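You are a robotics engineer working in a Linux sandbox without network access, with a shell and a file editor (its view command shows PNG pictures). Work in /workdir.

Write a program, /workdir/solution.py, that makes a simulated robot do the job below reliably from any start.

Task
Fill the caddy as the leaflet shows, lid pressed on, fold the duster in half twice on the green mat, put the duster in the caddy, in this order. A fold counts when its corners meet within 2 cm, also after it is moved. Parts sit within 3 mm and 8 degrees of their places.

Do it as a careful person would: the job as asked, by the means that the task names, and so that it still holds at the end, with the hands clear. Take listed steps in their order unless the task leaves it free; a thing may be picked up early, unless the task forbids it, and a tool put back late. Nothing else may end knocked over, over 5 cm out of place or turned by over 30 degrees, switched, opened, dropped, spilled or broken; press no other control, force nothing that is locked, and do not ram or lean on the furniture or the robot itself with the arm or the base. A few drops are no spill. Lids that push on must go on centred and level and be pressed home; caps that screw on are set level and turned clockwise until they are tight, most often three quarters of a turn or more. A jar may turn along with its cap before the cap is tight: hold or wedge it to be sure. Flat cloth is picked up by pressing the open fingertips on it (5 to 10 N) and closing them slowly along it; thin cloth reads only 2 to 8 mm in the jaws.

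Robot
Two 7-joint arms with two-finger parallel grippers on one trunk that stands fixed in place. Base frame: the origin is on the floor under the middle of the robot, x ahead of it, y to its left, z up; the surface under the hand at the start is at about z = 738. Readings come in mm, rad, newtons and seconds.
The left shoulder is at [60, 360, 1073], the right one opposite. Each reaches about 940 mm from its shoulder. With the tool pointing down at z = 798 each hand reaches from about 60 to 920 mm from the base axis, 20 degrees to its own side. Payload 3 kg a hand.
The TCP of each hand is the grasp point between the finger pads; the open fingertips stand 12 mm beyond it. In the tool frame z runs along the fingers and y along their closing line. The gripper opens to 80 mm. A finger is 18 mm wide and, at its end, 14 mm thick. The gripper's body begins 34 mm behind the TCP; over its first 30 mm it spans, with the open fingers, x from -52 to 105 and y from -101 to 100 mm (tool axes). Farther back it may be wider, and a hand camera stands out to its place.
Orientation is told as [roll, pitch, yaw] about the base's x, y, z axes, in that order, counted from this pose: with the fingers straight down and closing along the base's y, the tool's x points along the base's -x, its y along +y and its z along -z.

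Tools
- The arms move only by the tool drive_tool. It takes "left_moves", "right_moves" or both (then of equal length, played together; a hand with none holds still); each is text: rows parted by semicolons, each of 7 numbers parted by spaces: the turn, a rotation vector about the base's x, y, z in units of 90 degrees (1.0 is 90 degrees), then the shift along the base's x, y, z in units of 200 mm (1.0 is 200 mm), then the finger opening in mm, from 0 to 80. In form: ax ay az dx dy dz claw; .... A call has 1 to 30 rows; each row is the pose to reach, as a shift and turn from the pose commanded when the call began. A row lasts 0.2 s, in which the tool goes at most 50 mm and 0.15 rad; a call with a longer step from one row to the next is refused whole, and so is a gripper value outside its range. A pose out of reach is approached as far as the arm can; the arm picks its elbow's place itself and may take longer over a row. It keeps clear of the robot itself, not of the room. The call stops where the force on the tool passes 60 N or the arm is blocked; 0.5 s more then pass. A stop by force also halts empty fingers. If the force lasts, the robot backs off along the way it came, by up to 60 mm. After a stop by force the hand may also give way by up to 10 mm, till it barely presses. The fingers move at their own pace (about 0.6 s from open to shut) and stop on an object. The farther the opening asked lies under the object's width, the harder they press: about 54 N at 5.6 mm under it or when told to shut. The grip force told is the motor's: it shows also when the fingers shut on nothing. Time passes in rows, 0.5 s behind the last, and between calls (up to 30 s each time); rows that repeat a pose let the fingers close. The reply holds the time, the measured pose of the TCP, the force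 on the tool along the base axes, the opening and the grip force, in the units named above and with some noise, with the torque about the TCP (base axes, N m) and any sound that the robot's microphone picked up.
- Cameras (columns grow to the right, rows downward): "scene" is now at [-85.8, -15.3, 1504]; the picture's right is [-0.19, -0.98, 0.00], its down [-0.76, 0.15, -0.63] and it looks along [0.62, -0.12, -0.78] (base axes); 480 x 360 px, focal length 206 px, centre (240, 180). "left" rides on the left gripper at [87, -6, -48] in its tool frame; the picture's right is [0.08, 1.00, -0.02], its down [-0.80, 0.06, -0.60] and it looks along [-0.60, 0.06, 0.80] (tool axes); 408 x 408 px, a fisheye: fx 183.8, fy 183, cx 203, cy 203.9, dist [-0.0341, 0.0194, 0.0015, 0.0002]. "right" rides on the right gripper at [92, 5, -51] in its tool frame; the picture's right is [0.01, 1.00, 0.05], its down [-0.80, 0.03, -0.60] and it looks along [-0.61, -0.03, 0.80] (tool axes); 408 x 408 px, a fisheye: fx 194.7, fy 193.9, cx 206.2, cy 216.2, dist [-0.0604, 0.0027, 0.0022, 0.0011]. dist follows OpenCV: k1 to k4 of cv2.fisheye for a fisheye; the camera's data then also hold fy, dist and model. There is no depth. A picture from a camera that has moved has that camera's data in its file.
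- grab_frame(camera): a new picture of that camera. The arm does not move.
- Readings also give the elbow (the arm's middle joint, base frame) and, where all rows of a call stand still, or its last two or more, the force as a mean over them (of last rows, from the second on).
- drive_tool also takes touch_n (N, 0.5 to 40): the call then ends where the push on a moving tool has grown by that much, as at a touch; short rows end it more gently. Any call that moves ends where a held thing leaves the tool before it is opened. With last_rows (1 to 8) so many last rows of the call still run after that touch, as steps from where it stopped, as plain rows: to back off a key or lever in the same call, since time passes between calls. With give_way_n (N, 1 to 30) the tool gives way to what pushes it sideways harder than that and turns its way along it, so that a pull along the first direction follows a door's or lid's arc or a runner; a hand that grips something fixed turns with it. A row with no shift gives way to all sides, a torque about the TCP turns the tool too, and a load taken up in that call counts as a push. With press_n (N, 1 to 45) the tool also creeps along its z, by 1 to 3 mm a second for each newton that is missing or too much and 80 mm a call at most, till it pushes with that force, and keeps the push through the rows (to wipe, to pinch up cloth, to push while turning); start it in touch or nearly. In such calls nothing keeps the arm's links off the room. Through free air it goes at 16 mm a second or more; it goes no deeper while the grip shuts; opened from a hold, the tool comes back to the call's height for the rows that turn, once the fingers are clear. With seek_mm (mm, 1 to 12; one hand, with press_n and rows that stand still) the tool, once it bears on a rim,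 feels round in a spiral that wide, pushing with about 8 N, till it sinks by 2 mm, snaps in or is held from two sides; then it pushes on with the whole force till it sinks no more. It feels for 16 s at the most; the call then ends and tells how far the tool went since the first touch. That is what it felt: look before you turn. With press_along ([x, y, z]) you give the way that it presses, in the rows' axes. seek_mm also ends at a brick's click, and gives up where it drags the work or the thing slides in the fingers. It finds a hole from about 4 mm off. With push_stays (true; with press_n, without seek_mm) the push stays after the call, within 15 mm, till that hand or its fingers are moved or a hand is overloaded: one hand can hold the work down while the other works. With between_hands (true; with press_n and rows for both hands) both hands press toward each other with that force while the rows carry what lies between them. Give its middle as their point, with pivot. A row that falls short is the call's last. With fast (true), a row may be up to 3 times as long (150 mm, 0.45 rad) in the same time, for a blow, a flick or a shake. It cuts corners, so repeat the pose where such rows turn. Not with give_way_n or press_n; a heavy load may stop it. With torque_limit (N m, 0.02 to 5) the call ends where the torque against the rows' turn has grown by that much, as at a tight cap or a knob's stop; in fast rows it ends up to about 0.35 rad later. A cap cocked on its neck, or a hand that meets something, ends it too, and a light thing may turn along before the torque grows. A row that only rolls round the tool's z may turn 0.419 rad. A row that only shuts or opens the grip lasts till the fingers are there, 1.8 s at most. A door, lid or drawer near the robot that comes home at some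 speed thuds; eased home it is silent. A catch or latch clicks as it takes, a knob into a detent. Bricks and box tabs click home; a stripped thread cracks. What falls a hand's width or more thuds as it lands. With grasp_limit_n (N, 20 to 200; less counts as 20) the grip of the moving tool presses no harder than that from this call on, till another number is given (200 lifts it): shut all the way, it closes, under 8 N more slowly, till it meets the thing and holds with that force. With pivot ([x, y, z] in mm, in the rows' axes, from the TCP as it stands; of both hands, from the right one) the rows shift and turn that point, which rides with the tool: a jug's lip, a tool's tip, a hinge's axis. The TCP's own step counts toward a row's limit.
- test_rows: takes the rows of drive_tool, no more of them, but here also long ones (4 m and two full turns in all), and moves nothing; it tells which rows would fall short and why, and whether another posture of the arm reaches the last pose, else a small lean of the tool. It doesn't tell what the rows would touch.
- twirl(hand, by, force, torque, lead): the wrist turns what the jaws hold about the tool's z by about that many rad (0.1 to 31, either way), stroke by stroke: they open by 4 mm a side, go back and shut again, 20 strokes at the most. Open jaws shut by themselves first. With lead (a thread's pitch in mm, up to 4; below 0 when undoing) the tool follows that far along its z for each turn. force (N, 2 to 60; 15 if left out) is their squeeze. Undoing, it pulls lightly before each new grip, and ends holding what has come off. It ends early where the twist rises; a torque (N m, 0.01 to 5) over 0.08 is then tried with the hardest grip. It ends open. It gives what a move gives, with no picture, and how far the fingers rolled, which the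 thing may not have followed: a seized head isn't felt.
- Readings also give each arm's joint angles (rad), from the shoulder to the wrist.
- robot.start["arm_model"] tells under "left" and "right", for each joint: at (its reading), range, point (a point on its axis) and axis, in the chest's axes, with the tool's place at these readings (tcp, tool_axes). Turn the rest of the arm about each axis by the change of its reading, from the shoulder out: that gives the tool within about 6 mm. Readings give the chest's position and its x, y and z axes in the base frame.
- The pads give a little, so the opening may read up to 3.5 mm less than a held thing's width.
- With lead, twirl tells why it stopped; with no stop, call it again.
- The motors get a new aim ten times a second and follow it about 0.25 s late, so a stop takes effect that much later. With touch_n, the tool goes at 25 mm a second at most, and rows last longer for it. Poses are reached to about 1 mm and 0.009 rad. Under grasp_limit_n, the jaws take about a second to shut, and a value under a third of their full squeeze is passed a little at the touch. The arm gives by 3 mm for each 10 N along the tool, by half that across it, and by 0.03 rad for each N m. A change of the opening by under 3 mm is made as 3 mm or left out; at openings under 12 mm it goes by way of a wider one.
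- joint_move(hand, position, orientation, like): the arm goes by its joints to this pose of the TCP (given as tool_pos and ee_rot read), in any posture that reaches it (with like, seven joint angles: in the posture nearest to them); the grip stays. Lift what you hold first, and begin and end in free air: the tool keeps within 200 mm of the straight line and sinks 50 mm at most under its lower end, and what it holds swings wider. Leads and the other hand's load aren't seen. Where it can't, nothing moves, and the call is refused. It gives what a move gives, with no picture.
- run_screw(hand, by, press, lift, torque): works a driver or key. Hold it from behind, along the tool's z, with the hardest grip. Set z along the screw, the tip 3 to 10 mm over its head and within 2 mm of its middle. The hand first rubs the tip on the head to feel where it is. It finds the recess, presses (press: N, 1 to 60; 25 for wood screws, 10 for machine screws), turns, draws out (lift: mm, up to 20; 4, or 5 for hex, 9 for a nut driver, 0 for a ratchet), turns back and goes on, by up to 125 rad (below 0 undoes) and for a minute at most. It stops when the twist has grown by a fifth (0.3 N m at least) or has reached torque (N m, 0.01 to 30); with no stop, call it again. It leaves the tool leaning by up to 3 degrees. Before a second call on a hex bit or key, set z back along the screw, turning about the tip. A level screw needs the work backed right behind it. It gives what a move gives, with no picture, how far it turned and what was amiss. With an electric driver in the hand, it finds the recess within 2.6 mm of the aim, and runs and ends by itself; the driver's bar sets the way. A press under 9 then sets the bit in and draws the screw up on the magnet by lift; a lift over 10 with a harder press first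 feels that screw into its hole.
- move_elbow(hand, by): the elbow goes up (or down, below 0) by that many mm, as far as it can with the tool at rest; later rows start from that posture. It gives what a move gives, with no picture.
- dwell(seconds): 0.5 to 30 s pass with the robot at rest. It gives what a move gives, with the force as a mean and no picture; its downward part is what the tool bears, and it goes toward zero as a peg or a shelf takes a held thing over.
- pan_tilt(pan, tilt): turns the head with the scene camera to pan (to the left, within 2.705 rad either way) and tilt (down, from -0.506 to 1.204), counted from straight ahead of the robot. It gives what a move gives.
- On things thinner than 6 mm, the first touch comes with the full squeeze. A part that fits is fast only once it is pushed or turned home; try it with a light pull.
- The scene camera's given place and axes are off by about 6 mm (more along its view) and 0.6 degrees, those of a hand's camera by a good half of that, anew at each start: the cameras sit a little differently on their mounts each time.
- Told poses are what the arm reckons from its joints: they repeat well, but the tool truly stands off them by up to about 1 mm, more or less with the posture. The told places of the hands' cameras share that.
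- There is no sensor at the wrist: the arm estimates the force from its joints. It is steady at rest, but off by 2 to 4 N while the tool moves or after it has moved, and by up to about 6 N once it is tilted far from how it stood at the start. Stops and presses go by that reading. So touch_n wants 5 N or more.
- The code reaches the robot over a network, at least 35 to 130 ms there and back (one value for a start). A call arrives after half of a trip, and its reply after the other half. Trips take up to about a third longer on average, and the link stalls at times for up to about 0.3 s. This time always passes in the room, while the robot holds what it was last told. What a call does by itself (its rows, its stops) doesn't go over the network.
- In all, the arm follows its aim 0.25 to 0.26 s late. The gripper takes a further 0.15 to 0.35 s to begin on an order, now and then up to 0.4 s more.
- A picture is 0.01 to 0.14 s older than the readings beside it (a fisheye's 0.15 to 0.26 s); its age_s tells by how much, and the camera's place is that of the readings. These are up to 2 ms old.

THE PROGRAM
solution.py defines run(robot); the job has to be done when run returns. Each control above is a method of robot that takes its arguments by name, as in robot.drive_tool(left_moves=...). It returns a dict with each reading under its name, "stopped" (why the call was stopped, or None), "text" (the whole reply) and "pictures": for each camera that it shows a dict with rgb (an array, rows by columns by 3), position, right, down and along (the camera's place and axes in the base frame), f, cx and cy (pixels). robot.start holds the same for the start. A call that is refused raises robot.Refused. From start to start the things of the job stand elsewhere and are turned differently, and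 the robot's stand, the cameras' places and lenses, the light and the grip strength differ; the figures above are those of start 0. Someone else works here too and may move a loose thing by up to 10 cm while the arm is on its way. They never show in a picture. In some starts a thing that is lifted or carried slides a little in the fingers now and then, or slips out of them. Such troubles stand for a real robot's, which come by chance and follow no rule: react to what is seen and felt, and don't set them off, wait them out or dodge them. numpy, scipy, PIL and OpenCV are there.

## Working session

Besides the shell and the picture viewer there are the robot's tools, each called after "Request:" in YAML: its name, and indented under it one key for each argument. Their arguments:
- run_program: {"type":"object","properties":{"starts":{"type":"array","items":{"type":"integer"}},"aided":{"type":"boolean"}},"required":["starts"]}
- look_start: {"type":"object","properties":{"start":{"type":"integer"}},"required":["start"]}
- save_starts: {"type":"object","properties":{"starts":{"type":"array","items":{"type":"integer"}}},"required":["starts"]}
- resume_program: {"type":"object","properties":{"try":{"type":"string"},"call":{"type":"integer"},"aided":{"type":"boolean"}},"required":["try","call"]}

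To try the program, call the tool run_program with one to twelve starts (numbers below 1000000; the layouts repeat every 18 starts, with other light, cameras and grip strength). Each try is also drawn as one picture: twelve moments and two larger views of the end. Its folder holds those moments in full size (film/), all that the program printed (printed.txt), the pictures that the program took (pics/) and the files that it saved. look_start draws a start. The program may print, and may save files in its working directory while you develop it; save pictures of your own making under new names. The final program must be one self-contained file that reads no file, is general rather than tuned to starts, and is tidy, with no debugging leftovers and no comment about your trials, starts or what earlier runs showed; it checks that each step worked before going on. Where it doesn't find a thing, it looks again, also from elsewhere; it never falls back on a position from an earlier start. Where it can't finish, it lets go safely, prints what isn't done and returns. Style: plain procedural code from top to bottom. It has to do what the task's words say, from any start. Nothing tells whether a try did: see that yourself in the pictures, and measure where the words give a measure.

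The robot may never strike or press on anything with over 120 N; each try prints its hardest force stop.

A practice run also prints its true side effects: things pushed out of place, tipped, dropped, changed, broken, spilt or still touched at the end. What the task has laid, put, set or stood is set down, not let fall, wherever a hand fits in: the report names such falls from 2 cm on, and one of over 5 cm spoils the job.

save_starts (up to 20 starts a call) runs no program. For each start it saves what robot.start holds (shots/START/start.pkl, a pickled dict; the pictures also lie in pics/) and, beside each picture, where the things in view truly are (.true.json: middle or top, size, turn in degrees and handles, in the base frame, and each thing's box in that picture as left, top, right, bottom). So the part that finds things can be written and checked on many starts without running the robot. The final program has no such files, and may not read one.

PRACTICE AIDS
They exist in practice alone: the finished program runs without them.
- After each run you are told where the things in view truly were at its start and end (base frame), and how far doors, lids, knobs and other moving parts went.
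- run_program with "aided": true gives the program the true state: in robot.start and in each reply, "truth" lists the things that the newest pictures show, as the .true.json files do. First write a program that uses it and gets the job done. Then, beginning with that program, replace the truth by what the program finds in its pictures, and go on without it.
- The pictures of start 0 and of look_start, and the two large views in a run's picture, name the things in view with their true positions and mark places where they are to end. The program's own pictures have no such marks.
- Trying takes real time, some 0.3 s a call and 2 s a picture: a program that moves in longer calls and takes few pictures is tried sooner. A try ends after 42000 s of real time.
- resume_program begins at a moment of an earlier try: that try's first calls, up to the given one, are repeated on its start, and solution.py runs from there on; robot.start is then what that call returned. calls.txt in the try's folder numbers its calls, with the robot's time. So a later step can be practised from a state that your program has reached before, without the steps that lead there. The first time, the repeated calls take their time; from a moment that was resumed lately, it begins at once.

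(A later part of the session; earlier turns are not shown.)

```bash
cd /workdir && head -14 runs/104_start162/log.txt | cut -c1-170; echo; head -12 runs/104_start164/log.txt | cut -c1-170; echo; head -32 runs/104_start166/log.txt | cut -c1-170; sed -n '/^def from_png/,$p' dev/lib.py
```

```text
[38 53] calib 12 [1.8,1.9,-1.] [-0.4,-0.1,0.1] 0.77
[58 76] tin seen False False
[65 86] band 1446 43.54 41.18 0.63
[73 107] SETBACK seat_tin the tin was not found
[88 122] wound right [0.7,-0.6,-0.7,2.4,-0.4,1.2,0.2]
[91 126] unwound right [0.1,-0.,0.,2.,0.,1.2,0.1]
[94 132] tin seen False False
[101 142] band 1425 42.69 40.85 0.61
[106 151] SETBACK seat_tin the tin was not found
[124 172] tin seen False False
[131 182] band 1476 43.72 42.06 0.62
[140 200] SETBACK seat_tin the tin was not found
[158 223] tin seen False False
[165 233] band 1444 43.56 40.98 0.63

[38 50] calib 12 [2.6,-0.6,-6.2] [0.,0.1,0.1] 1.03
[58 71] tin seen False False
[69 88] SETBACK seat_tin the fingers do not hold the part
[87 112] tin seen False False
[102 130] SETBACK seat_tin the tin was not found
[117 142] wound left [0.5,-0.5,-0.7,2.3,-0.3,1.2,-0.1]
[120 147] unwound left [0.1,-0.,0.,2.,0.,1.2,0.1]
[123 153] tin seen False False
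[138 174] SETBACK seat_tin the tin was not found
[156 196] tin seen False False
[171 214] SETBACK seat_tin the tin was not found
[189 234] tin seen False False

[44 52] calib 9 [-2.5,-3.6,3.9] [-0.4,0.,0.] 0.71
[64 74] tin seen False False
[79 100] touched [0.4,0.2,0.1] [-1.4,1.6,11.5]
[80 102] pressed [0.3,0.2,0.] [-0.3,-2.1,0.3] 53.80
[92 104] SETBACK seat_tin a place is out of the right hand's reach
[97 110] wound right [1.6,1.2,-1.5,3.,1.6,1.2,-1.6]
[100 118] unwound right [0.3,-0.,-0.2,2.,-0.,1.2,0.1]
[116 137] tin seen [1.5,0.2,54.2] [-0.2,-0.1,0.]
[148 185] touched [-2.,-0.3,7.2] [-0.3,-0.8,1.1]
[149 203] sought [-1.3,2.2,-0.5]
[150 203] SOUND press_down<fit_in<put_round {'heard': 'snap'}
[150 205] pressed [-1.3,2.7,-5.2] [-2.3,-2.6,32.6] 57.40
[152 208] wound right [-2.6,-0.1,2.4,3.,1.2,0.1,-3.6]
[155 218] unwound right [-0.,-0.,0.1,2.,0.,1.2,0.1]
[168 222] SETBACK close_tin a place is out of the right hand's reach
[188 231] SETBACK close_tin a place is out of the right hand's reach
[208 240] SETBACK close_tin a place is out of the right hand's reach
[228 249] SETBACK close_tin a place is out of the right hand's reach
[248 258] SETBACK close_tin a place is out of the right hand's reach
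[268 267] SETBACK close_tin a place is out of the right hand's reach
[288 276] SETBACK close_tin a place is out of the right hand's reach
[292 282] CRASH : persist(step, 7)
                                                    ~~~~~~~^^^^^^^^^
  File "solution.py", line 1526, in persist
    return step()
  File "solution.py", line 893, in close_tin
    travel_to_best("right", ranked_poses("right", upright_choices(top + 14 * UP, [0, 0, TIP]), 0), grip=0, hold=2)
    ~~~~~~~~~~~~~~^^^^^^^^^^^^^^^^^^^^^^^^^^^^^^^^^^^^^^^^^^^^^^^^^^^^^^^^^^^^^^^^^^^^^^^^^^^^^^^^^^^^^^^^^^^^^^^^
  File "solution.py", line 578, in travel_to_best
    raise Setback(f"a place is out of the {hand} hand's reach")
<run_path>.Setback: a place is out of the right hand's reach

def from_png(run, n):
    f = glob.glob(f'/workdir/runs/{run}/pics/{n:03d}_*.png')[0]; h = 'left' if 'left' in f else 'right'
    p = json.load(open(f[:-3] + 'json')); p['rgb'] = cv2.imread(f)[..., ::-1].copy()
    for g in sorted(glob.glob(f'/workdir/runs/{run}/snap*.pkl'))[:1]: job.__dict__.update(pickle.load(open(g, 'rb'))['state'])
    ax = np.array([p['right'], p['down'], p['along']]).T @ np.array([[0, 1, 0], [-0.8, 0, -0.6], [-0.6, 0, 0.8]])
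    job.robot = FakeRobot(); job.robot.p = p
    job.readings = {h + '_tool_pos': np.array(p['position']) - ax @ CAMERA, h + '_ee_rot': Rotation.from_matrix(ax @ TOOL_DOWN.T).as_euler('xyz')}
    return take_picture(h)
def at_call(run, call):
    calls = [int(l.split()[0]) for l in open(f'/workdir/runs/{run}/calls.txt') if 'grab_frame' in l]
    ns = sorted(int(os.path.basename(f).split('_')[0]) for f in glob.glob(f'/workdir/runs/{run}/pics/*.png'))
    ns = [n for n in ns if n]; return dict(zip(calls[::-1], ns[::-1]))[max(c for c in calls if c <= call)]
def begin(run, table=738.):
    reset(); job.table = table; job.stowed = {}
    for n in sorted(int(os.path.basename(f).split('_')[0]) for f in glob.glob(f'/workdir/runs/{run}/pics/*.png') if not os.path.basename(f).startswith('000'))[:2]: from_png(run, n)
```

```bash
cd /workdir && wc -l src/*.py && cat src/a_head.py src/b_motion.py
```

```text
   45 src/a_head.py
  183 src/b_motion.py
  112 src/c_vision.py
  240 src/d_survey.py
  429 src/e_parts.py
  300 src/f_cloth.py
  188 src/f_fold.py
   50 src/g_main.py
 1547 total
"""Fill the waxing caddy, fold the duster in half twice and lay it in the caddy.

Lengths are in mm, angles in degrees and places in the base frame.
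"""
from contextlib import suppress
from itertools import product
from types import SimpleNamespace

import cv2
import numpy as np
from scipy import ndimage
from scipy.optimize import least_squares
from scipy.spatial import cKDTree
from scipy.spatial.transform import Rotation

HANDS = ("left", "right")
SIDE = {"left": 1, "right": -1}
SHOULDER = {hand: np.array([60.0, 360.0 * SIDE[hand], 1073.0]) for hand in HANDS}
TOOL_DOWN = np.diag([-1.0, 1.0, -1.0])
UP = np.array([0.0, 0.0, 1.0])
TIP = 12.0  # fingertips beyond the TCP
CAMERA = np.array([90.0, 0.0, -50.0])  # about where a hand camera sits, in tool axes
BETWEEN_HANDS = (520.0, -60.0)  # a place that both hands reach with ease
PINCH = 44.0  # finger opening from which cloth is pinched up
OVERHANG = 25.0  # how far folded cloth juts over the table's edge to be taken by its faces
MIDDLE = 180.0  # how far behind the table's edge the middle of the duster lies while it is worked on
CELL = 3.0  # mesh of the map of the work place
TALL = 290.0  # height assumed for bulky things that are no part of the job

# Usual sizes of the things; the true ones differ by a factor that is measured.
RADIUS = {"tin": 26.3, "lid": 27.0, "label": 19.2, "recess": 27.0, "hole": 7.6}
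HEIGHT = {"tin": 39.0, "lid": 11.0, "closed tin": 43.0, "brush": 20.0, "duster": 45.0,
          "block": 20.0, "wall": 29.0, "tray": 5.5, "recess": 11.3, "hole": 2.0}
CADDY_SIZE = (280.0, 210.0)
IN_CADDY = {"recess": (-105.0, 43.0), "hole": (-105.0, -54.2), "tray": (35.0, 0.0)}  # ahead, to the left
BRUSH_LENGTH, HANDLE_LENGTH = 118.7, 74.0
DUSTER = 290.0

job = SimpleNamespace()  # the robot, its last readings and what has been found


class Setback(Exception):
    """An attempt at a step went wrong."""


# ---------------------------------------------------------------- geometry

def unit(vector):
    return vector / max(np.linalg.norm(vector), 1e-9)


def heading(angle):
    """The level unit vector at this bearing."""
    return np.array([np.cos(np.radians(angle)), np.sin(np.radians(angle)), 0.0])


def bearing(vector):
    return np.degrees(np.arctan2(vector[1], vector[0]))


def wrap(angle):
    return (angle + 180.0) % 360.0 - 180.0


def apart(a, b):
    """Level distance of two places."""
    return float(np.hypot(a[0] - b[0], a[1] - b[1]))


def above(place, height):
    """The point at this height over the mat."""
    return np.array([place[0], place[1], job.table + height])


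def turned(axis, angle):
    return Rotation.from_rotvec(np.radians(angle) * unit(axis)).as_matrix()


def facing(yaw, pitch=0.0, roll=0.0):
    """Tool axes; the hand camera looks along yaw, and a positive pitch raises it."""
    return Rotation.from_euler("xyz", [roll, pitch, yaw], degrees=True).as_matrix() @ TOOL_DOWN


def tilt_and_yaw(hand, point, axes):
    """Split tool axes into a level rotation vector and a yaw within the wrist's range."""
    swing = np.cross(-UP, axes[:, 2])
    tilt = unit(swing) * np.arctan2(np.linalg.norm(swing), -axes[2, 2])
    yaw = bearing(Rotation.from_rotvec(-tilt).apply(-axes[:, 0]))
    middle = bearing(point - SHOULDER[hand]) - 45 * SIDE[hand]
    return tilt, middle + wrap(yaw - middle)


def wrist_twist(hand, point, axes):
    """How far the last joint stands from the middle of its range."""
    middle = bearing(point - SHOULDER[hand]) - 45 * SIDE[hand]
    return tilt_and_yaw(hand, point, axes)[1] - middle


def reach_left(hand, point, axes):
    """Reach to spare at this pose; below zero the arm can't take it."""
    to_wrist = point - 207 * axes[:, 2] - SHOULDER[hand]
    along = to_wrist @ axes[:, 2]
    stretch = np.hypot(along, np.linalg.norm(to_wrist - along * axes[:, 2]) - 88)
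    return min(720 - stretch, (stretch - 140) / 3, 2 * (155 - abs(wrist_twist(hand, point, axes))))


def leaning_out(point, axes):
    """A pose of the right hand at a point, leaning away from the shoulder as little as its reach allows."""
    leans = [turned(np.cross(point - SHOULDER["right"], UP), lean) @ axes for lean in range(0, 52, 4)]
    return point, next((axes for axes in leans if reach_left("right", point, axes) > 12), leans[-1])


# ---------------------------------------------------------------- motion

def position(hand):
    return np.array(job.readings[hand + "_tool_pos"], float)


def tool_axes(hand):
    return Rotation.from_euler("xyz", job.readings[hand + "_ee_rot"]).as_matrix() @ TOOL_DOWN


def force(hand):
    return np.array(job.readings[hand + "_wrist_force"], float)


def opening(hand):
    return float(job.readings[hand + "_grip_width"])


def row_texts(poses):
    """{hand: [(point, axes, grip), ...]} in the form that drive_tool takes."""
    texts = {}
    for hand, rows in poses.items():
        lines, last = [], np.zeros(3)
        for point, axes, grip in rows:
            turn = Rotation.from_matrix(axes @ tool_axes(hand).T).as_rotvec()
            last = turn if np.linalg.norm(turn - last) < np.pi else turn - 2 * np.pi * unit(turn)
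            numbers = [*last / (np.pi / 2), *(point - position(hand)) / 200, grip]
            lines.append(" ".join(f"{number:.5f}" for number in numbers))
        texts[hand + "_moves"] = "; ".join(lines)
    return texts


def drive(poses, **options):
    """Play {hand: [(point, axes, grip), ...]}, one pose a row; tell why it stopped early."""
    for first in range(0, len(next(iter(poses.values()))), 30):
        part = {hand: rows[first:first + 30] for hand, rows in poses.items()}
        job.readings.update(job.robot.drive_tool(**row_texts(part), **options))
        job.grip.update({hand: rows[-1][2] for hand, rows in part.items()})
        if job.readings["stopped"] or any(apart(position(hand), rows[-1][0]) > 8 for hand, rows in part.items()):
            break
    return job.readings["stopped"]


def rows_through(stops, step=35.0, grip=None):
    """Rows along straight lines from the present poses through stops, each {hand: (point, axes)}."""
    poses = {hand: [] for hand in stops[0]}
    last = {hand: (position(hand), *tilt_and_yaw(hand, position(hand), tool_axes(hand))) for hand in poses}
    for stop in stops:
        goal = {hand: (point, *tilt_and_yaw(hand, point, axes)) for hand, (point, axes) in stop.items()}
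        count = 1
        for hand in poses:
            way, tilt, yaw = (np.linalg.norm(new - old) for new, old in zip(goal[hand], last[hand]))
            count = max(count, int(np.ceil(max(way / step, (tilt + np.radians(yaw)) / 0.125))))
        for hand in poses:
            for share in np.arange(1, count + 1) / count:
                point, tilt, yaw = (old + share * (new - old) for new, old in zip(goal[hand], last[hand]))
                axes = Rotation.from_rotvec(tilt).as_matrix() @ facing(yaw)
                poses[hand].append((point, axes, job.grip[hand] if grip is None else grip))
        last = goal
    return poses


def move(*stops, step=35.0, hold=0, grip=None, **options):
    poses = rows_through(stops, step, grip)
    return drive({hand: rows + rows[-1:] * hold for hand, rows in poses.items()}, **options)


def arrive(*stops, **options):
    """Move through the stops, and make sure that the hands got to the last one."""
    def miss():
        return max(np.linalg.norm(position(hand) - point) for hand, (point, _) in stops[-1].items())

    stopped = move(*stops, **options)
    if not stopped and miss() > 5:
        stopped = move(stops[-1], **options)
    if stopped or miss() > 10:
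        raise Setback(stopped or "a hand did not get to its place")


def in_reach(*stops):
    """Whether the arms can follow the way through these stops."""
    poses = {hand: rows[::-(1 + len(rows) // 30)][::-1] for hand, rows in rows_through(stops).items()}
    return "fall short" not in job.robot.test_rows(**row_texts(poses))["text"]


def go(hand, point, axes=None, **options):
    return move({hand: (point, tool_axes(hand) if axes is None else axes)}, **options)


def go_exactly(hand, point, axes):
    """Go to a pose and take out what is left of the error."""
    stopped = go(hand, point, axes, hold=1, step=25)
    if not stopped and np.linalg.norm(position(hand) - point) > 0.4:
        stopped = go(hand, point, axes, hold=1)
    return stopped


def shift(hands, offset, **options):
    return move({hand: (position(hand) + offset, tool_axes(hand)) for hand in hands}, **options)


def work_fingers(hands, grips, **options):
    """Stand still while the fingers go through these openings."""
    return drive({hand: [(position(hand), tool_axes(hand), grip) for grip in grips] for hand in hands}, **options)


def touch_down(hand, depth, push=6):
    """Lower the tool until it bears on something; tell whether it did."""
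    return bool(go(hand, position(hand) - depth * UP, step=max(3.0, depth / 29), touch_n=push))


def press_down(hand, push):
    """Push slowly on what lies under the tool until it bears this force; tell whether it did."""
    return bool(go(hand, position(hand) - (8 + 0.7 * push) * UP, step=1.5, touch_n=push))
```

```bash
cd /workdir && cat src/f_cloth.py
```

```text
# ---------------------------------------------------------------- seeing the duster

def choose_bench():
    """Choose the stretch of the mat's front edge behind which the duster is folded."""
    middle = job.mat.mean(0)
    front = min((job.mat + np.roll(job.mat, 1, axis=0)) / 2, key=lambda side: unit(side - middle)[0])
    job.ahead = bearing(middle - front)
    left = heading(job.ahead + 90)

    def merit(spot):
        reach = max(apart(spot + 290 * heading(job.ahead) + 135 * SIDE[hand] * left, SHOULDER[hand]) for hand in HANDS)
        return 2 * min(np.abs((caddy_outline() - spot) @ left).min(), 260) - reach

    job.edge = max((front + offset * left for offset in range(-240, 241, 10)), key=merit)
    picture, offsets, fits = look_at("right", bench(10), 200), np.arange(-25, 25.1, 0.5), []
    for ahead in job.ahead + np.arange(-4, 4.1, 0.25):
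        grid = job.edge + offsets[:, None, None] * heading(ahead) + np.arange(-150, 151, 2)[:, None] * heading(ahead + 90)
        shade = np.median(np.log(sample(picture, grid) + 8), axis=1)
        change = np.linalg.norm(ndimage.gaussian_filter1d(shade, 2, axis=0, order=1), axis=1)
        fits.append((change.max(), offsets[change.argmax()], ahead))
    log('edge', np.array(max(fits)) * [100, 1, 1] - [0, 0, job.ahead])
    _, offset, job.ahead = max(fits)
    job.edge = bench(offset)


def bench(ahead, left=0.0, height=0.0):
    """A point told from the middle of the chosen stretch of the mat's front edge."""
    return above(job.edge + ahead * heading(job.ahead) + left * heading(job.ahead + 90), height)


def trace_duster(picture, near):
    """The duster's shape on a grid round a place, or None if it is not in the picture."""
    grid = level_grid(near, 280, 1)
    tint, seen = sample(picture, grid, "tint"), in_view(picture, grid)
    on_mat = np.minimum(depth_inside(job.mat, grid), -35 - depth_inside(caddy_outline(), grid))
    rough = largest_patch(ndimage.binary_opening(is_warm(tint) & seen & (on_mat > -10), iterations=3))
    if rough.sum() < 90 ** 2:
        return None
    warmth, hue, away = tint[..., 0], tint[..., 0] - tint[..., 1], ndimage.distance_transform_edt(~rough)
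    mask = np.where(on_mat > 10, (warmth > 0.5 * np.median(warmth[rough])) & (away < 25),
                    (hue > 0.5 * np.median(hue[rough])) & (away < 8))
    mask = ndimage.binary_fill_holes(largest_patch(ndimage.binary_opening(mask)))
    cells = cv2.findContours(mask.astype(np.uint8), cv2.RETR_EXTERNAL, cv2.CHAIN_APPROX_NONE)[0][0][:, 0, ::-1]
    outline = grid[tuple(cells.T)]
    centre, _, yaw = cv2.minAreaRect(outline[:, :2].astype(np.float32))
    yaw = job.ahead + wrap(4 * (yaw - job.ahead)) / 4
    return SimpleNamespace(grid=grid, mask=mask, cells=cells, outline=outline, area=int(mask.sum()), centre=above(centre, 0),
                           yaw=yaw, depth=np.ptp(outline @ heading(yaw)), width=np.ptp(outline @ heading(yaw + 90)),
                           corners=outer_corners(outline, yaw), eye=picture["place"],
                           whole=not (mask & ~ndimage.binary_erosion(seen, iterations=4)).any())


def see_duster(near, height=330):
    """Look down on the duster; if it is not near this place, search the mat for it."""
    for _ in range(3):
        hand, choices = take_turn(near), []
        for turn, pitch in ((0, 10), (0, 5), (-90 * SIDE[hand], 10), (180, 10)):
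            for short in (0, 40, 80, 160):
                eye, axes = above(near, height) - short * heading(job.ahead), facing(job.ahead + turn, pitch)
                choices.append((eye - axes @ CAMERA, axes, 0.2 * abs(turn) + short - 4 * pitch))
        travel_to_best(hand, ranked_poses(hand, choices, 80), hold=1, grip=80)
        duster = trace_duster(take_picture(hand), above(near, 3))
        if duster and duster.whole and apart(duster.centre, near) < 90:
            job.things["duster"] = np.empty((0, 3))
            return duster
        if duster:
            near, height = duster.centre, 380
        else:
            survey()
            near, height = job.things["duster"].mean(0) if len(job.things["duster"]) else bench(170), 380
    raise Setback("the duster was not found")


def outer_corners(outline, yaw):
    """The outline's four corners as they lie on the bench: far left, near left, near right, far right."""
    reaches = [outline @ heading(yaw + angle) for angle in (45, 135, 225, 315)]
    return np.array([outline[reach > reach.max() - 2].mean(0) for reach in reaches])


def measure_corners(duster):
    """Put the duster's corners where they are seen from straight above, at the heights that follow from both views."""
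    for index, aslant in enumerate(duster.corners):
        view = trace_duster(look_at("right", aslant, 230), aslant)
        if view is None:
            raise Setback("the duster is no longer where it was")
        corner = outer_corners(view.outline, duster.yaw)[index]
        rays = np.array([view.eye - corner, aslant - duster.eye])
        duster.corners[index] = corner + np.linalg.lstsq(rays.T, aslant - corner, rcond=None)[0][0] * rays[0]
    return duster


def far_corner(hand, near):
    """The duster's far corner on this hand's side, as its camera sees it near a place."""
    grid = level_grid(near, 45, 1)
    tint = sample(take_picture(hand), grid, "tint")
    if is_warm(tint).sum() < 15 ** 2:
        raise Setback("a corner of the duster was not seen")
    cloth = ndimage.binary_opening(tint[..., 0] > 0.5 * np.median(tint[is_warm(tint)][:, 0]))
    return outer_corners(grid[largest_patch(cloth)], job.ahead)[0 if hand == "left" else 3]


def corner_faults(duster):
    """How far the outline stays from making a right angle at each corner."""
    faults = []
    for index, corner in enumerate(outer_corners(duster.outline, duster.yaw)):
        sides = np.array([heading(duster.yaw + 90 * index), heading(duster.yaw + 90 * index + 90)])
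        spread = duster.outline[np.linalg.norm(duster.outline - corner, axis=1) < 70] @ sides.T
        faults.append(np.linalg.norm(spread - spread.max(0), axis=1).min())
    return np.array(faults)


# ---------------------------------------------------------------- handling cloth

def slide_duster(start, yaw, turn, *goals):
    """Press the open fingers on the duster, turn them, and slide them to each goal."""
    hand = take_turn(start)
    if yaw is None:
        yaw = bearing(start - SHOULDER[hand]) - 45 * SIDE[hand] - turn / 2
    axes = min((facing(yaw + flip) for flip in (0, 180)), key=lambda axes: abs(wrist_twist(hand, start, axes) + turn / 2))
    travel(hand, above(start, 65), axes, grip=70)
    touch_down(hand, 57)
    height = position(hand)[2] - job.table
    move(*({hand: (above(goal, height), turned(UP, turn) @ axes)} for goal in goals), step=20, press_n=5)
    shift([hand], 70 * UP)


def inner_places(duster, margin):
    """The places that lie this far inside the outline, or nearly as far as any."""
    depth = ndimage.distance_transform_edt(duster.mask)
    return duster.grid[depth > min(margin, 0.8 * depth.max())]


def line_up(duster, turn):
    """Turn the duster and slide it to the middle of the bench; give its new shape."""
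    cloth = inner_places(duster, 40)
    slide_duster(cloth[np.linalg.norm(cloth - cloth.mean(0), axis=1).argmin()], None, turn, bench(MIDDLE))
    return see_duster(bench(MIDDLE))


def holds_cloth(hand):
    return 0.7 < opening(hand) < 15


def carry(*stops, **options):
    """Move hands that hold the duster."""
    arrive(*stops, **options)
    if not all(holds_cloth(hand) for hand in stops[0]):
        raise Setback("the duster slipped out of a hand")


def hover(poses, height, grip):
    """Bring the hands from the sides to this height over {hand: (place, axes)}."""
    unwind()
    outward = heading(job.ahead + 90)
    stops = [{hand: (above(place + aside * SIDE[hand] * outward, height + rise), axes) for hand, (place, axes) in poses.items()}
             for aside, rise in ((70, 130), (0, 45), (0, 0))]
    arrive(*stops[:2], step=45, grip=grip)
    arrive(stops[2], step=25)


def pinch(hands, grip):
    """Press the open fingertips on the cloth under them and shut them; tell whether they hold it."""
    work_fingers(hands, [grip] * 5 + [0] * 4, press_n=10, grasp_limit_n=45)
    trace('pinched', grip, *[opening(h) for h in hands], pics=hands)
    return all(holds_cloth(hand) for hand in hands)


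def let_cloth_go(hands, grip):
    """Open the fingers while they bear lightly on the cloth, which smooths out the pinch, and lift them."""
    work_fingers(hands, [0] * 3 + [grip] * 2, press_n=5)
    shift(hands, 70 * UP)


def hold_across(ahead, height, span, lean=0.0, hands=HANDS):
    """Poses of the hands on a line along the table's edge, cameras outward, leaning ahead by lean."""
    return side_by_side(bench(ahead, 0, height), job.ahead, span, lean, hands)


def side_by_side(middle, yaw, span, lean, hands=HANDS):
    """Poses of the hands across the direction yaw, leaning that way; close together, they also lean apart."""
    return {hand: (middle + SIDE[hand] * span / 2 * heading(yaw + 90),
                   turned(heading(yaw + 90), lean) @ facing(yaw - 90 * SIDE[hand], -12 * (0 < span < 150))) for hand in hands}


def jut_out(front, inward, overhang):
    """Slide the duster, which lies in the direction inward from a point of its rim, until that point juts over the table's edge."""
    slide_duster(front + 90 * heading(inward), inward, wrap(job.ahead - inward), bench(90 - overhang))


def take_by_faces(hands, span, leans, thickness):
    """Scoop up the cloth that juts over the table's edge, and shut the hands on it; tell whether they hold at least this much."""
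    def jaws(depth, below, grip=80):
        """Poses with the fingertips that far past the edge, and the lower pad that far below it."""
        offset = turned(heading(job.ahead + 90), -lean) @ ((grip / 2 - below) * heading(job.ahead) + (TIP - depth) * UP)
        return side_by_side(bench(0) + offset, job.ahead, span, -lean, hands)

    unwind()
    arrive(hold_across(250, 200, 2 * span, 0, hands), hold_across(150, 100, span, 0, hands), grip=80)
    for hand in hands:
        with suppress(job.robot.Refused):
            job.readings.update(job.robot.move_elbow(hand=hand, by=-90))  # spares the wrist, which bends only so far outward
    for lean in leans:
        approach = [hold_across(0, 90, span, -lean, hands), jaws(-50, 40)]
        scoop = [jaws(share * (0.7 * lean - 3) - 6.5, below)
                 for share, below in ((0.65, 38), (1, 30), (0.68, 26), (0.35, 21), (0, 14), (0, 1))]
        if in_reach(*approach, *scoop):
            break
    arrive(*approach, *scoop[:2], step=15, hold=1)
    trace('under', pics=hands[:1])
    arrive(*scoop[2:], step=3, hold=1)
    for hand in hands:
        drive({hand: [(*jaws(-6, min(grip - 1, 1), grip)[hand], grip) for grip in np.repeat((64, 48, 32, 16, 0, 0), 3)]}, grasp_limit_n=45)
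    trace('scooped', lean, *[opening(h) for h in hands], *[np.array(job.readings[h + '_joint angles']) for h in hands], pics=hands)
    if all(holds_cloth(hand) and opening(hand) > thickness for hand in hands):
        return True
    move(jaws(-8, 15, 60), jaws(-80, 20, 60), step=10, grip=60)
    return False


def lay_flap(hands, way):
    """Open the fingers on an edge that they hold upright, and tip it over this way as they leave."""
    work_fingers(hands, [22] * 2)
    move(*({hand: (position(hand) + ahead * way + rise * UP, tool_axes(hand)) for hand in hands}
           for ahead, rise in ((20, 2), (40, 22), (40, 90))), step=12)


# ---------------------------------------------------------------- spreading the duster

def drape(duster):
    """Slide most of the duster over the table's edge, where it falls open, and back; give its new shape."""
    cloth = inner_places(duster, 38)
    offsets = cloth - cloth.mean(0)
    start = cloth[(offsets @ heading(job.ahead) - np.abs(offsets @ heading(job.ahead + 90))).argmax()]
    slide_duster(start, job.ahead, 0, bench(150), *[bench(28)] * 5, bench(MIDDLE + 110))
    return see_duster(bench(MIDDLE))


def trail(hand):
    """Pinch up the cloth under the hand, lift it high and trail it over the bench, which undoes folds."""
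    if pinch([hand], PINCH):
        way = [above(position(hand), 400)] + [bench(ahead, 0, height) for ahead, height in ((-35, 400), (-35, 190), (40, 50), (MIDDLE + 110, 19))]
        carry(*({hand: (point, tool_axes(hand))} for point in way))
    let_cloth_go([hand], PINCH)


def draw_out(duster):
    """Trail the duster by its top layer at a long side; give its new shape."""
    outward = heading(duster.yaw + (180 if duster.width > duster.depth else 90))
    cloth = inner_places(duster, 20)
    offsets = cloth - cloth.mean(0)
    place = cloth[(offsets @ outward - np.abs(offsets @ np.cross(outward, UP))).argmax()]
    hand = take_turn(place)
    axes = min((facing(bearing(outward) + flip) for flip in (0, 180)), key=lambda axes: abs(wrist_twist(hand, place, axes)))
    travel(hand, above(place, 50), axes, grip=PINCH)
    go(hand, above(place, 20))
    trail(hand)
    return see_duster(bench(MIDDLE))


def open_out(duster):
    """Let one side after the other fall open until the whole duster shows; give its shape."""
    areas = []
    for count in range(24):
        if areas and duster.area > 0.95 * DUSTER ** 2 and corner_faults(duster).max() < 24:
            return duster
        areas.append(duster.area)
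        if len(areas) > 4 and duster.area < min(0.75 * DUSTER ** 2, 1.1 * areas[-5]):
            duster, areas = draw_out(duster), []
            trace('drawn out', round(duster.area / DUSTER ** 2, 2), pics=[])
        askew = duster.yaw - job.ahead if duster.area > 0.6 * DUSTER ** 2 else 0
        duster = drape(line_up(duster, wrap((90 if count % 2 else 180) - askew)))
        trace('draped', round(duster.area / DUSTER ** 2, 2), np.array([duster.depth, duster.width, corner_faults(duster).max()]).round(), pics=[])
    raise Setback("the duster did not fall open")


def pull_diagonal(ends, length):
    """Press on the duster at a left and a right corner, and draw them apart to this length."""
    ways = {hand: SIDE[hand] * heading(bearing(ends[0] - ends[1])) for hand in HANDS}
    hover({hand: (end - 55 * ways[hand], facing(bearing(-ways[hand]))) for hand, end in zip(HANDS, ends)}, 18, 30)
    pulls = [0] * 4 + list(np.linspace(0, 4 + 0.5 * (length - apart(*ends)), 6))
    drive({hand: [(position(hand) + pull * ways[hand], tool_axes(hand), 30) for pull in pulls] for hand in HANDS}, press_n=6)
    shift(HANDS, 70 * UP)


def pull_square(duster):
    """Draw the open duster's diagonals out until its sides are taut and at right angles; give its shape."""
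    for leeway in (6, 7, 8, 9, 10, 12, 14):
        if abs(duster.yaw - job.ahead) > 12 or apart(duster.centre, bench(MIDDLE)) > 40:
            duster = line_up(duster, job.ahead - duster.yaw)
        corners = measure_corners(duster).corners
        sides = [apart(corners[index], corners[index - 1]) for index in range(4)]
        short, long = sorted((corners[[0, 2]], corners[[1, 3]]), key=lambda ends: apart(*ends))
        trace('measured', np.round(sides), round(apart(*long) - apart(*short)), pics=[])
        if apart(*long) - apart(*short) < leeway and np.ptp(sides) < leeway + 4:
            return duster
        pull_diagonal(short, np.sqrt(2) * np.mean(sorted(sides)[2:]))
        duster = see_duster(bench(MIDDLE))
    raise Setback("the duster does not lie flat")
```

```bash
cd /workdir && cat src/f_fold.py src/g_main.py
```

```text
# ---------------------------------------------------------------- folding the duster

def fold_across(duster, grip):
    """Pinch up the duster's middle line, let its halves hang, and pull it back onto the mat doubled."""
    corners = duster.corners * [1, 1, 0]
    along, across = corners[[0, 3]].mean(0) - corners[[1, 2]].mean(0), corners[:2].mean(0) - corners[2:].mean(0)
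    line, poses = unit(across + np.cross(UP, along)), {}
    crossing = duster.outline[np.abs((duster.outline - corners.mean(0)) @ np.cross(line, UP)) < 1]
    for hand in HANDS:
        outward = SIDE[hand] * line
        poses[hand] = (crossing[(crossing @ outward).argmax()] - 15 * outward, facing(bearing(-outward), -7))
    hover(poses, 18, grip)
    if not pinch(HANDS, grip):
        let_cloth_go(HANDS, grip)
        return see_duster(bench(MIDDLE))
    log('at', in_bench(np.array([position(h) for h in HANDS])))
    drop, span = np.linalg.norm(along) / 2, apart(position("left"), position("right"))
    carry({hand: (above(position(hand), 100), tool_axes(hand)) for hand in HANDS}, hold_across(100, drop + 35, span), step=25, hold=2)
    trace('hang', span, pics=HANDS)
    carry(hold_across(-70, drop + 35, span), hold_across(-70, 50, span),
          *(hold_across(ahead, height, span, lean=16) for ahead, height in ((-10, 25), (20, 20), (drop + 40, 20))), step=20)
    work_fingers(HANDS, [25, 25])
    shift(HANDS, 70 * UP)
    return see_duster(bench(120), 280)


def fold_over(duster):
    """Take the near end of the doubled duster in both hands, and swing it over onto the far end."""
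    far_left, left, right, far_right = measure_corners(duster).corners
    width, length = apart(left, right), apart(far_left + far_right, left + right) / 2
    span, far = max(width - 34, 108), length - OVERHANG
    park("right")
    travel("left", *side_by_side(above(far_left, 90) - 82 * heading(job.ahead) - width / 2 * heading(job.ahead + 90), job.ahead, span, 10)["left"], hold=1)
    left_camera_error = far_corner("left", above(far_left, 3)) - above(far_left, 3)
    trace('strip', in_bench(duster.corners), pics=[])
    jut_out((left + right) / 2, bearing(far_left + far_right - left - right), OVERHANG)
    if not take_by_faces(HANDS, span, (35, 29, 24), 2.2):
        return see_duster(bench(MIDDLE))
    arc = ((35, 70, -20), (far - length / 2, length / 2 - 4, 0), (far - 118, 120, 5), (far - 82, 90, 10))
    carry(*(hold_across(ahead, height, span, lean) for ahead, height, lean in arc), step=15, hold=1)
    far_left, far_right = (far_corner(hand, bench(far, SIDE[hand] * width / 2, 3)) for hand in HANDS)
    far_left -= left_camera_error
    trace('far end', in_bench(np.array([far_left, far_right])), width, far, left_camera_error, pics=[])
    if abs(apart(far_left, far_right) - width) > 25:
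        raise Setback("the duster's far end does not lie flat")
    way = unit(np.cross(far_left - far_right, UP))
    middle = far_left + width / 2 * unit(far_right - far_left)

    def over_end(ahead, height, lean):
        return side_by_side(above(middle + ahead * way, height), bearing(way), span, lean)

    carry(over_end(-46, 50, 15), over_end(-29, 27, 15), step=10, hold=1)
    trace('laid', pics=HANDS)
    work_fingers(HANDS, [24])
    move(over_end(-14, 30, 8), grip=54, hold=1)
    move(over_end(-4, 26, 0), over_end(36, 26, 0), over_end(46, 110, 0), step=12)
    return see_duster(bench(MIDDLE), 280)


def stroke(centre, corner_bearing, half):
    """Run the fingertips along both open sides of the folded duster to its loose corners, which takes the slack out of its top layer."""
    for side in (-45, 45):
        way, aside = heading(corner_bearing + side), heading(corner_bearing - side)
        start, end = (centre + (half - 22) * aside + ahead * way + (TIP + 11) * UP for ahead in (-25, half + 8))
        choices = [(start, facing(bearing(way) + turn), turn % 180 / 3) for turn in range(0, 360, 90)]
        choices = [choice for choice in choices if ranked_poses("right", [(end, *choice[1:])], 14)]
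        with suppress(Setback):
            go_exactly("right", *travel_to_best("right", ranked_poses("right", choices, 14), 30, grip=14))
            go("right", end, step=8)
            shift(["right"], 70 * UP)
        trace('stroked')


def folds_of(duster):
    """How often the duster looks neatly folded in half."""
    short, long = sorted((duster.depth, duster.width))
    if duster.area < 0.85 * short * long or abs(short - DUSTER / 2 - 10) > 18:
        return 0
    return 2 if long < DUSTER / 2 + 28 else int(abs(long - DUSTER - 10) < 25)


def fold_once():
    """Spread the duster out, fold it in half, and turn it lengthwise; give its shape."""
    survey()
    choose_bench()
    duster = open_out(see_duster(bench(MIDDLE)))
    for grip in (PINCH, 54, 64):
        duster = fold_across(pull_square(duster), grip)
        if duster.area < 0.75 * DUSTER ** 2:
            break
    trace('ONCE', duster.depth, duster.width, duster.area / duster.depth / duster.width, pics=[])
    if folds_of(duster) != 1:
        raise Setback("the first fold went wrong")
    return line_up(duster, job.ahead - 90 - duster.yaw)


def fold_again():
    """Fold the doubled duster in half again, and turn its loose corners to the table's edge."""
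    duster = see_duster(bench(MIDDLE))
    if apart(duster.centre, bench(MIDDLE)) > 25:
        duster = line_up(duster, job.ahead - duster.yaw)
    if folds_of(duster) != 1:
        duster = fold_once()
    duster = fold_over(duster)
    trace('TWICE', duster.depth, duster.width, duster.area / duster.depth / duster.width, pics=[])
    if folds_of(duster) != 2:
        raise Setback("the second fold went wrong")
    line_up(duster, job.ahead + 135 - duster.yaw)


# ---------------------------------------------------------------- putting the duster away

def way_into_tray():
    """Stops that lay the hanging duster down along a diagonal of the tray, and the direction in which they lead."""
    tray, boxes, points = caddy_place("tray", height_of("tray")), hand_boxes(22), obstacles()
    for (askew, rise), turn in product(((0, 0), (12, 0), (-12, 0), (12, 10), (-12, 10), (18, 20), (-18, 20)), (135, 45, -135, -45)):
        way = heading(job.caddy.yaw + turn + askew)
        stops = [{"right": leaning_out(tray + ahead * way + height * UP, facing(bearing(way) - 90))}
                 for ahead, height in ((-105, 265), (-105, 190), (-75, 160), (50 - rise, 28 + rise), (90 - rise, 50 + rise))]
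        if all(clearance(*stop["right"], boxes, points) > 3 and reach_left("right", *stop["right"]) > 5 for stop in stops) and in_reach(*stops):
            log('way', turn, askew, rise, round(np.degrees(np.arccos(min(1, -stops[3]["right"][1][2, 2])))))
            return stops[:-1], way
    raise Setback("the tray is out of reach")


def lift_by_corners():
    """Slide the folded duster's loose corners over the table's edge, take all four, and lift it by them."""
    for overhang, thickness in ((OVERHANG + 5, 3.6), (OVERHANG + 13, 3.6), (OVERHANG + 20, 0)):
        duster = see_duster(bench(MIDDLE), 280)
        if apart(duster.centre, bench(MIDDLE)) > 40:
            duster = line_up(duster, 0)
        corners = measure_corners(duster).corners
        corners = np.roll(corners, -(corners @ heading(job.ahead)).argmin(), axis=0)
        trace('READY', pics=[])
        jut_out(corners[0], bearing(corners[2] - corners[0]), overhang)
        if take_by_faces(["right"], 0, (42, 35, 29), thickness):
            way = ((50, 75, -20), (180, 210, 0), (180, 270, 0))
            return carry(*(hold_across(ahead, height, 0, lean, ["right"]) for ahead, height, lean in way), step=15)
    raise Setback("the folded duster was not caught at the table's edge")


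def lay_in_tray():
    """Lay the hanging duster down in the tray, and smooth it."""
    trace('lifted', opening("right"))
    stops, way = way_into_tray()
    carry(stops[0], step=20, hold=4)
    carry(*stops[1:], step=12)
    trace('laid')
    lay_flap(["right"], way)
    cloth_in_tray(); trace('PUT', 'duster' in DEV.truth and (true('duster') - caddy_place("tray")) @ np.array([way, np.cross(UP, way)]).T, pics=[])
    stroke(caddy_place("tray", height_of("tray")), bearing(way), 75)


def cloth_in_tray():
    """The places, 2 mm apart, that the duster covers in and round the tray, told from how the empty tray looked."""
    unwind(1.6)
    travel("right", job.empty_tray["tcp"], job.empty_tray["tool"], hold=1)
    grid = level_grid(caddy_place("tray", height_of("tray") + 10), 170, 2)
    change = sample(take_picture("right"), grid, "tint") - sample(job.empty_tray, grid, "tint")
    change = ndimage.gaussian_filter(change @ [1, -1], 1.5)
    covered = ndimage.binary_opening(change > max(0.08, 0.5 * np.percentile(change[45:-45, 45:-45], 80)), iterations=3)
    log('contrast', np.percentile(change[45:-45, 45:-45], 80), 2 * np.sqrt(covered.sum()))
    return grid[largest_patch(ndimage.binary_closing(covered, iterations=5))]


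def stow_duster():
    """Put the folded duster in the caddy's tray; if it has come undone, fold it anew."""
    tray = caddy_place("tray", height_of("tray"))
    lift_hands(150)
    park("left")
    job.empty_tray = job.empty_tray or look_at("right", tray, 220)
    if len(cloth_in_tray()) < 1000:
        if folds_of(see_duster(bench(MIDDLE), 280)) != 2:
            fold_again()
        lift_by_corners()
        lay_in_tray()
    cloth = cloth_in_tray()
    if len(cloth) < 1000:
        raise Setback("the duster does not lie in the tray")
    margin = depth_inside(rectangle(tray, job.caddy.yaw, *[job.scale * CADDY_SIZE[1]] * 2), cloth).min()
    sides = cv2.minAreaRect(cloth[:, :2].astype(np.float32))[1]
    trace('STOWED', margin, np.array(sides), pics=[])
    if margin < -10 or np.abs(np.array(sides) - DUSTER / 2).max() > 35:
        choices = [(above(cloth.mean(0), height_of("tray") + 35), facing(yaw), 0) for yaw in range(0, 360, 15)]
        travel_to_best("right", ranked_poses("right", choices, PINCH), grip=PINCH)
        trail("right")
        raise Setback("the duster did not lie folded in the tray")
    park("right")
# ---------------------------------------------------------------- the job

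def empty_hands():
    """Put down on the mat whatever is still held, and lift the open hands clear."""
    hanging = [hand for hand in HANDS if hand not in job.load and holds_cloth(hand) and position(hand)[2] > job.table + 18]
    if hanging:
        middle = np.mean([position(hand) for hand in hanging], axis=0)
        height = max(middle[2] - job.table, 160)
        way = (above(middle, height), bench(150, 0, height), bench(0, 0, 25))
        move(*({hand: (point + position(hand) - middle, tool_axes(hand)) for hand in hanging} for point in way), step=20)
    for hand in HANDS:
        if holds(hand):
            try:
                go(hand, above(position(hand), max(position(hand)[2] - job.table + 30, 100)), step=15)
                spot = open_spot(BETWEEN_HANDS, 130)
                choices = [(above(spot, 110), turned(UP, turn) @ job.load[hand].axes, 0) for turn in range(0, 360, 20)]
                travel_to_best(hand, ranked_poses(hand, choices, 80))
                set_down(hand, spot)
            except Setback:
                touch_down(hand, position(hand)[2] - job.table - TIP - 2)
        let_go(hand)
        go(hand, above(position(hand), max(position(hand)[2] - job.table, 200)))


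def persist(step, attempts):
    """Try a step until it has worked."""
    for attempt in range(attempts):
        try:
            return step()
        except (Setback, job.robot.Refused) as setback:
            log('SETBACK', step.__name__, str(setback)[:90])
            empty_hands()
            if attempt == attempts - 1:
                raise


def run(robot):
    vars(job).update(robot=robot, readings=dict(robot.start), grip={hand: 80.0 for hand in HANDS}, load={},
                     camera_error={hand: np.zeros(6) for hand in HANDS}, mat_tint={},
                     table=740.0, scale=1.0, surveys=0, stowed={}, caddy=None, empty_tray=None)
    steps = [(find_caddy, 3, "find the caddy"), (seat_tin, 7, "seat the tin"), (close_tin, 7, "press the lid on"),
             (stand_brush, 7, "stand the brush"), (fold_once, 6, "fold the duster in half"),
             (fold_again, 5, "fold it in half again"), (stow_duster, 4, "put the duster in the caddy")]
    for done, (step, attempts, _) in enumerate(steps):
        try:
            persist(step, attempts)
        except (Setback, robot.Refused) as setback:
            print(f"Stopped: {setback}. Not done: {', '.join(words for _, _, words in steps[done:])}.")
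            return
    print("The caddy is filled and the folded duster lies in it.")
```

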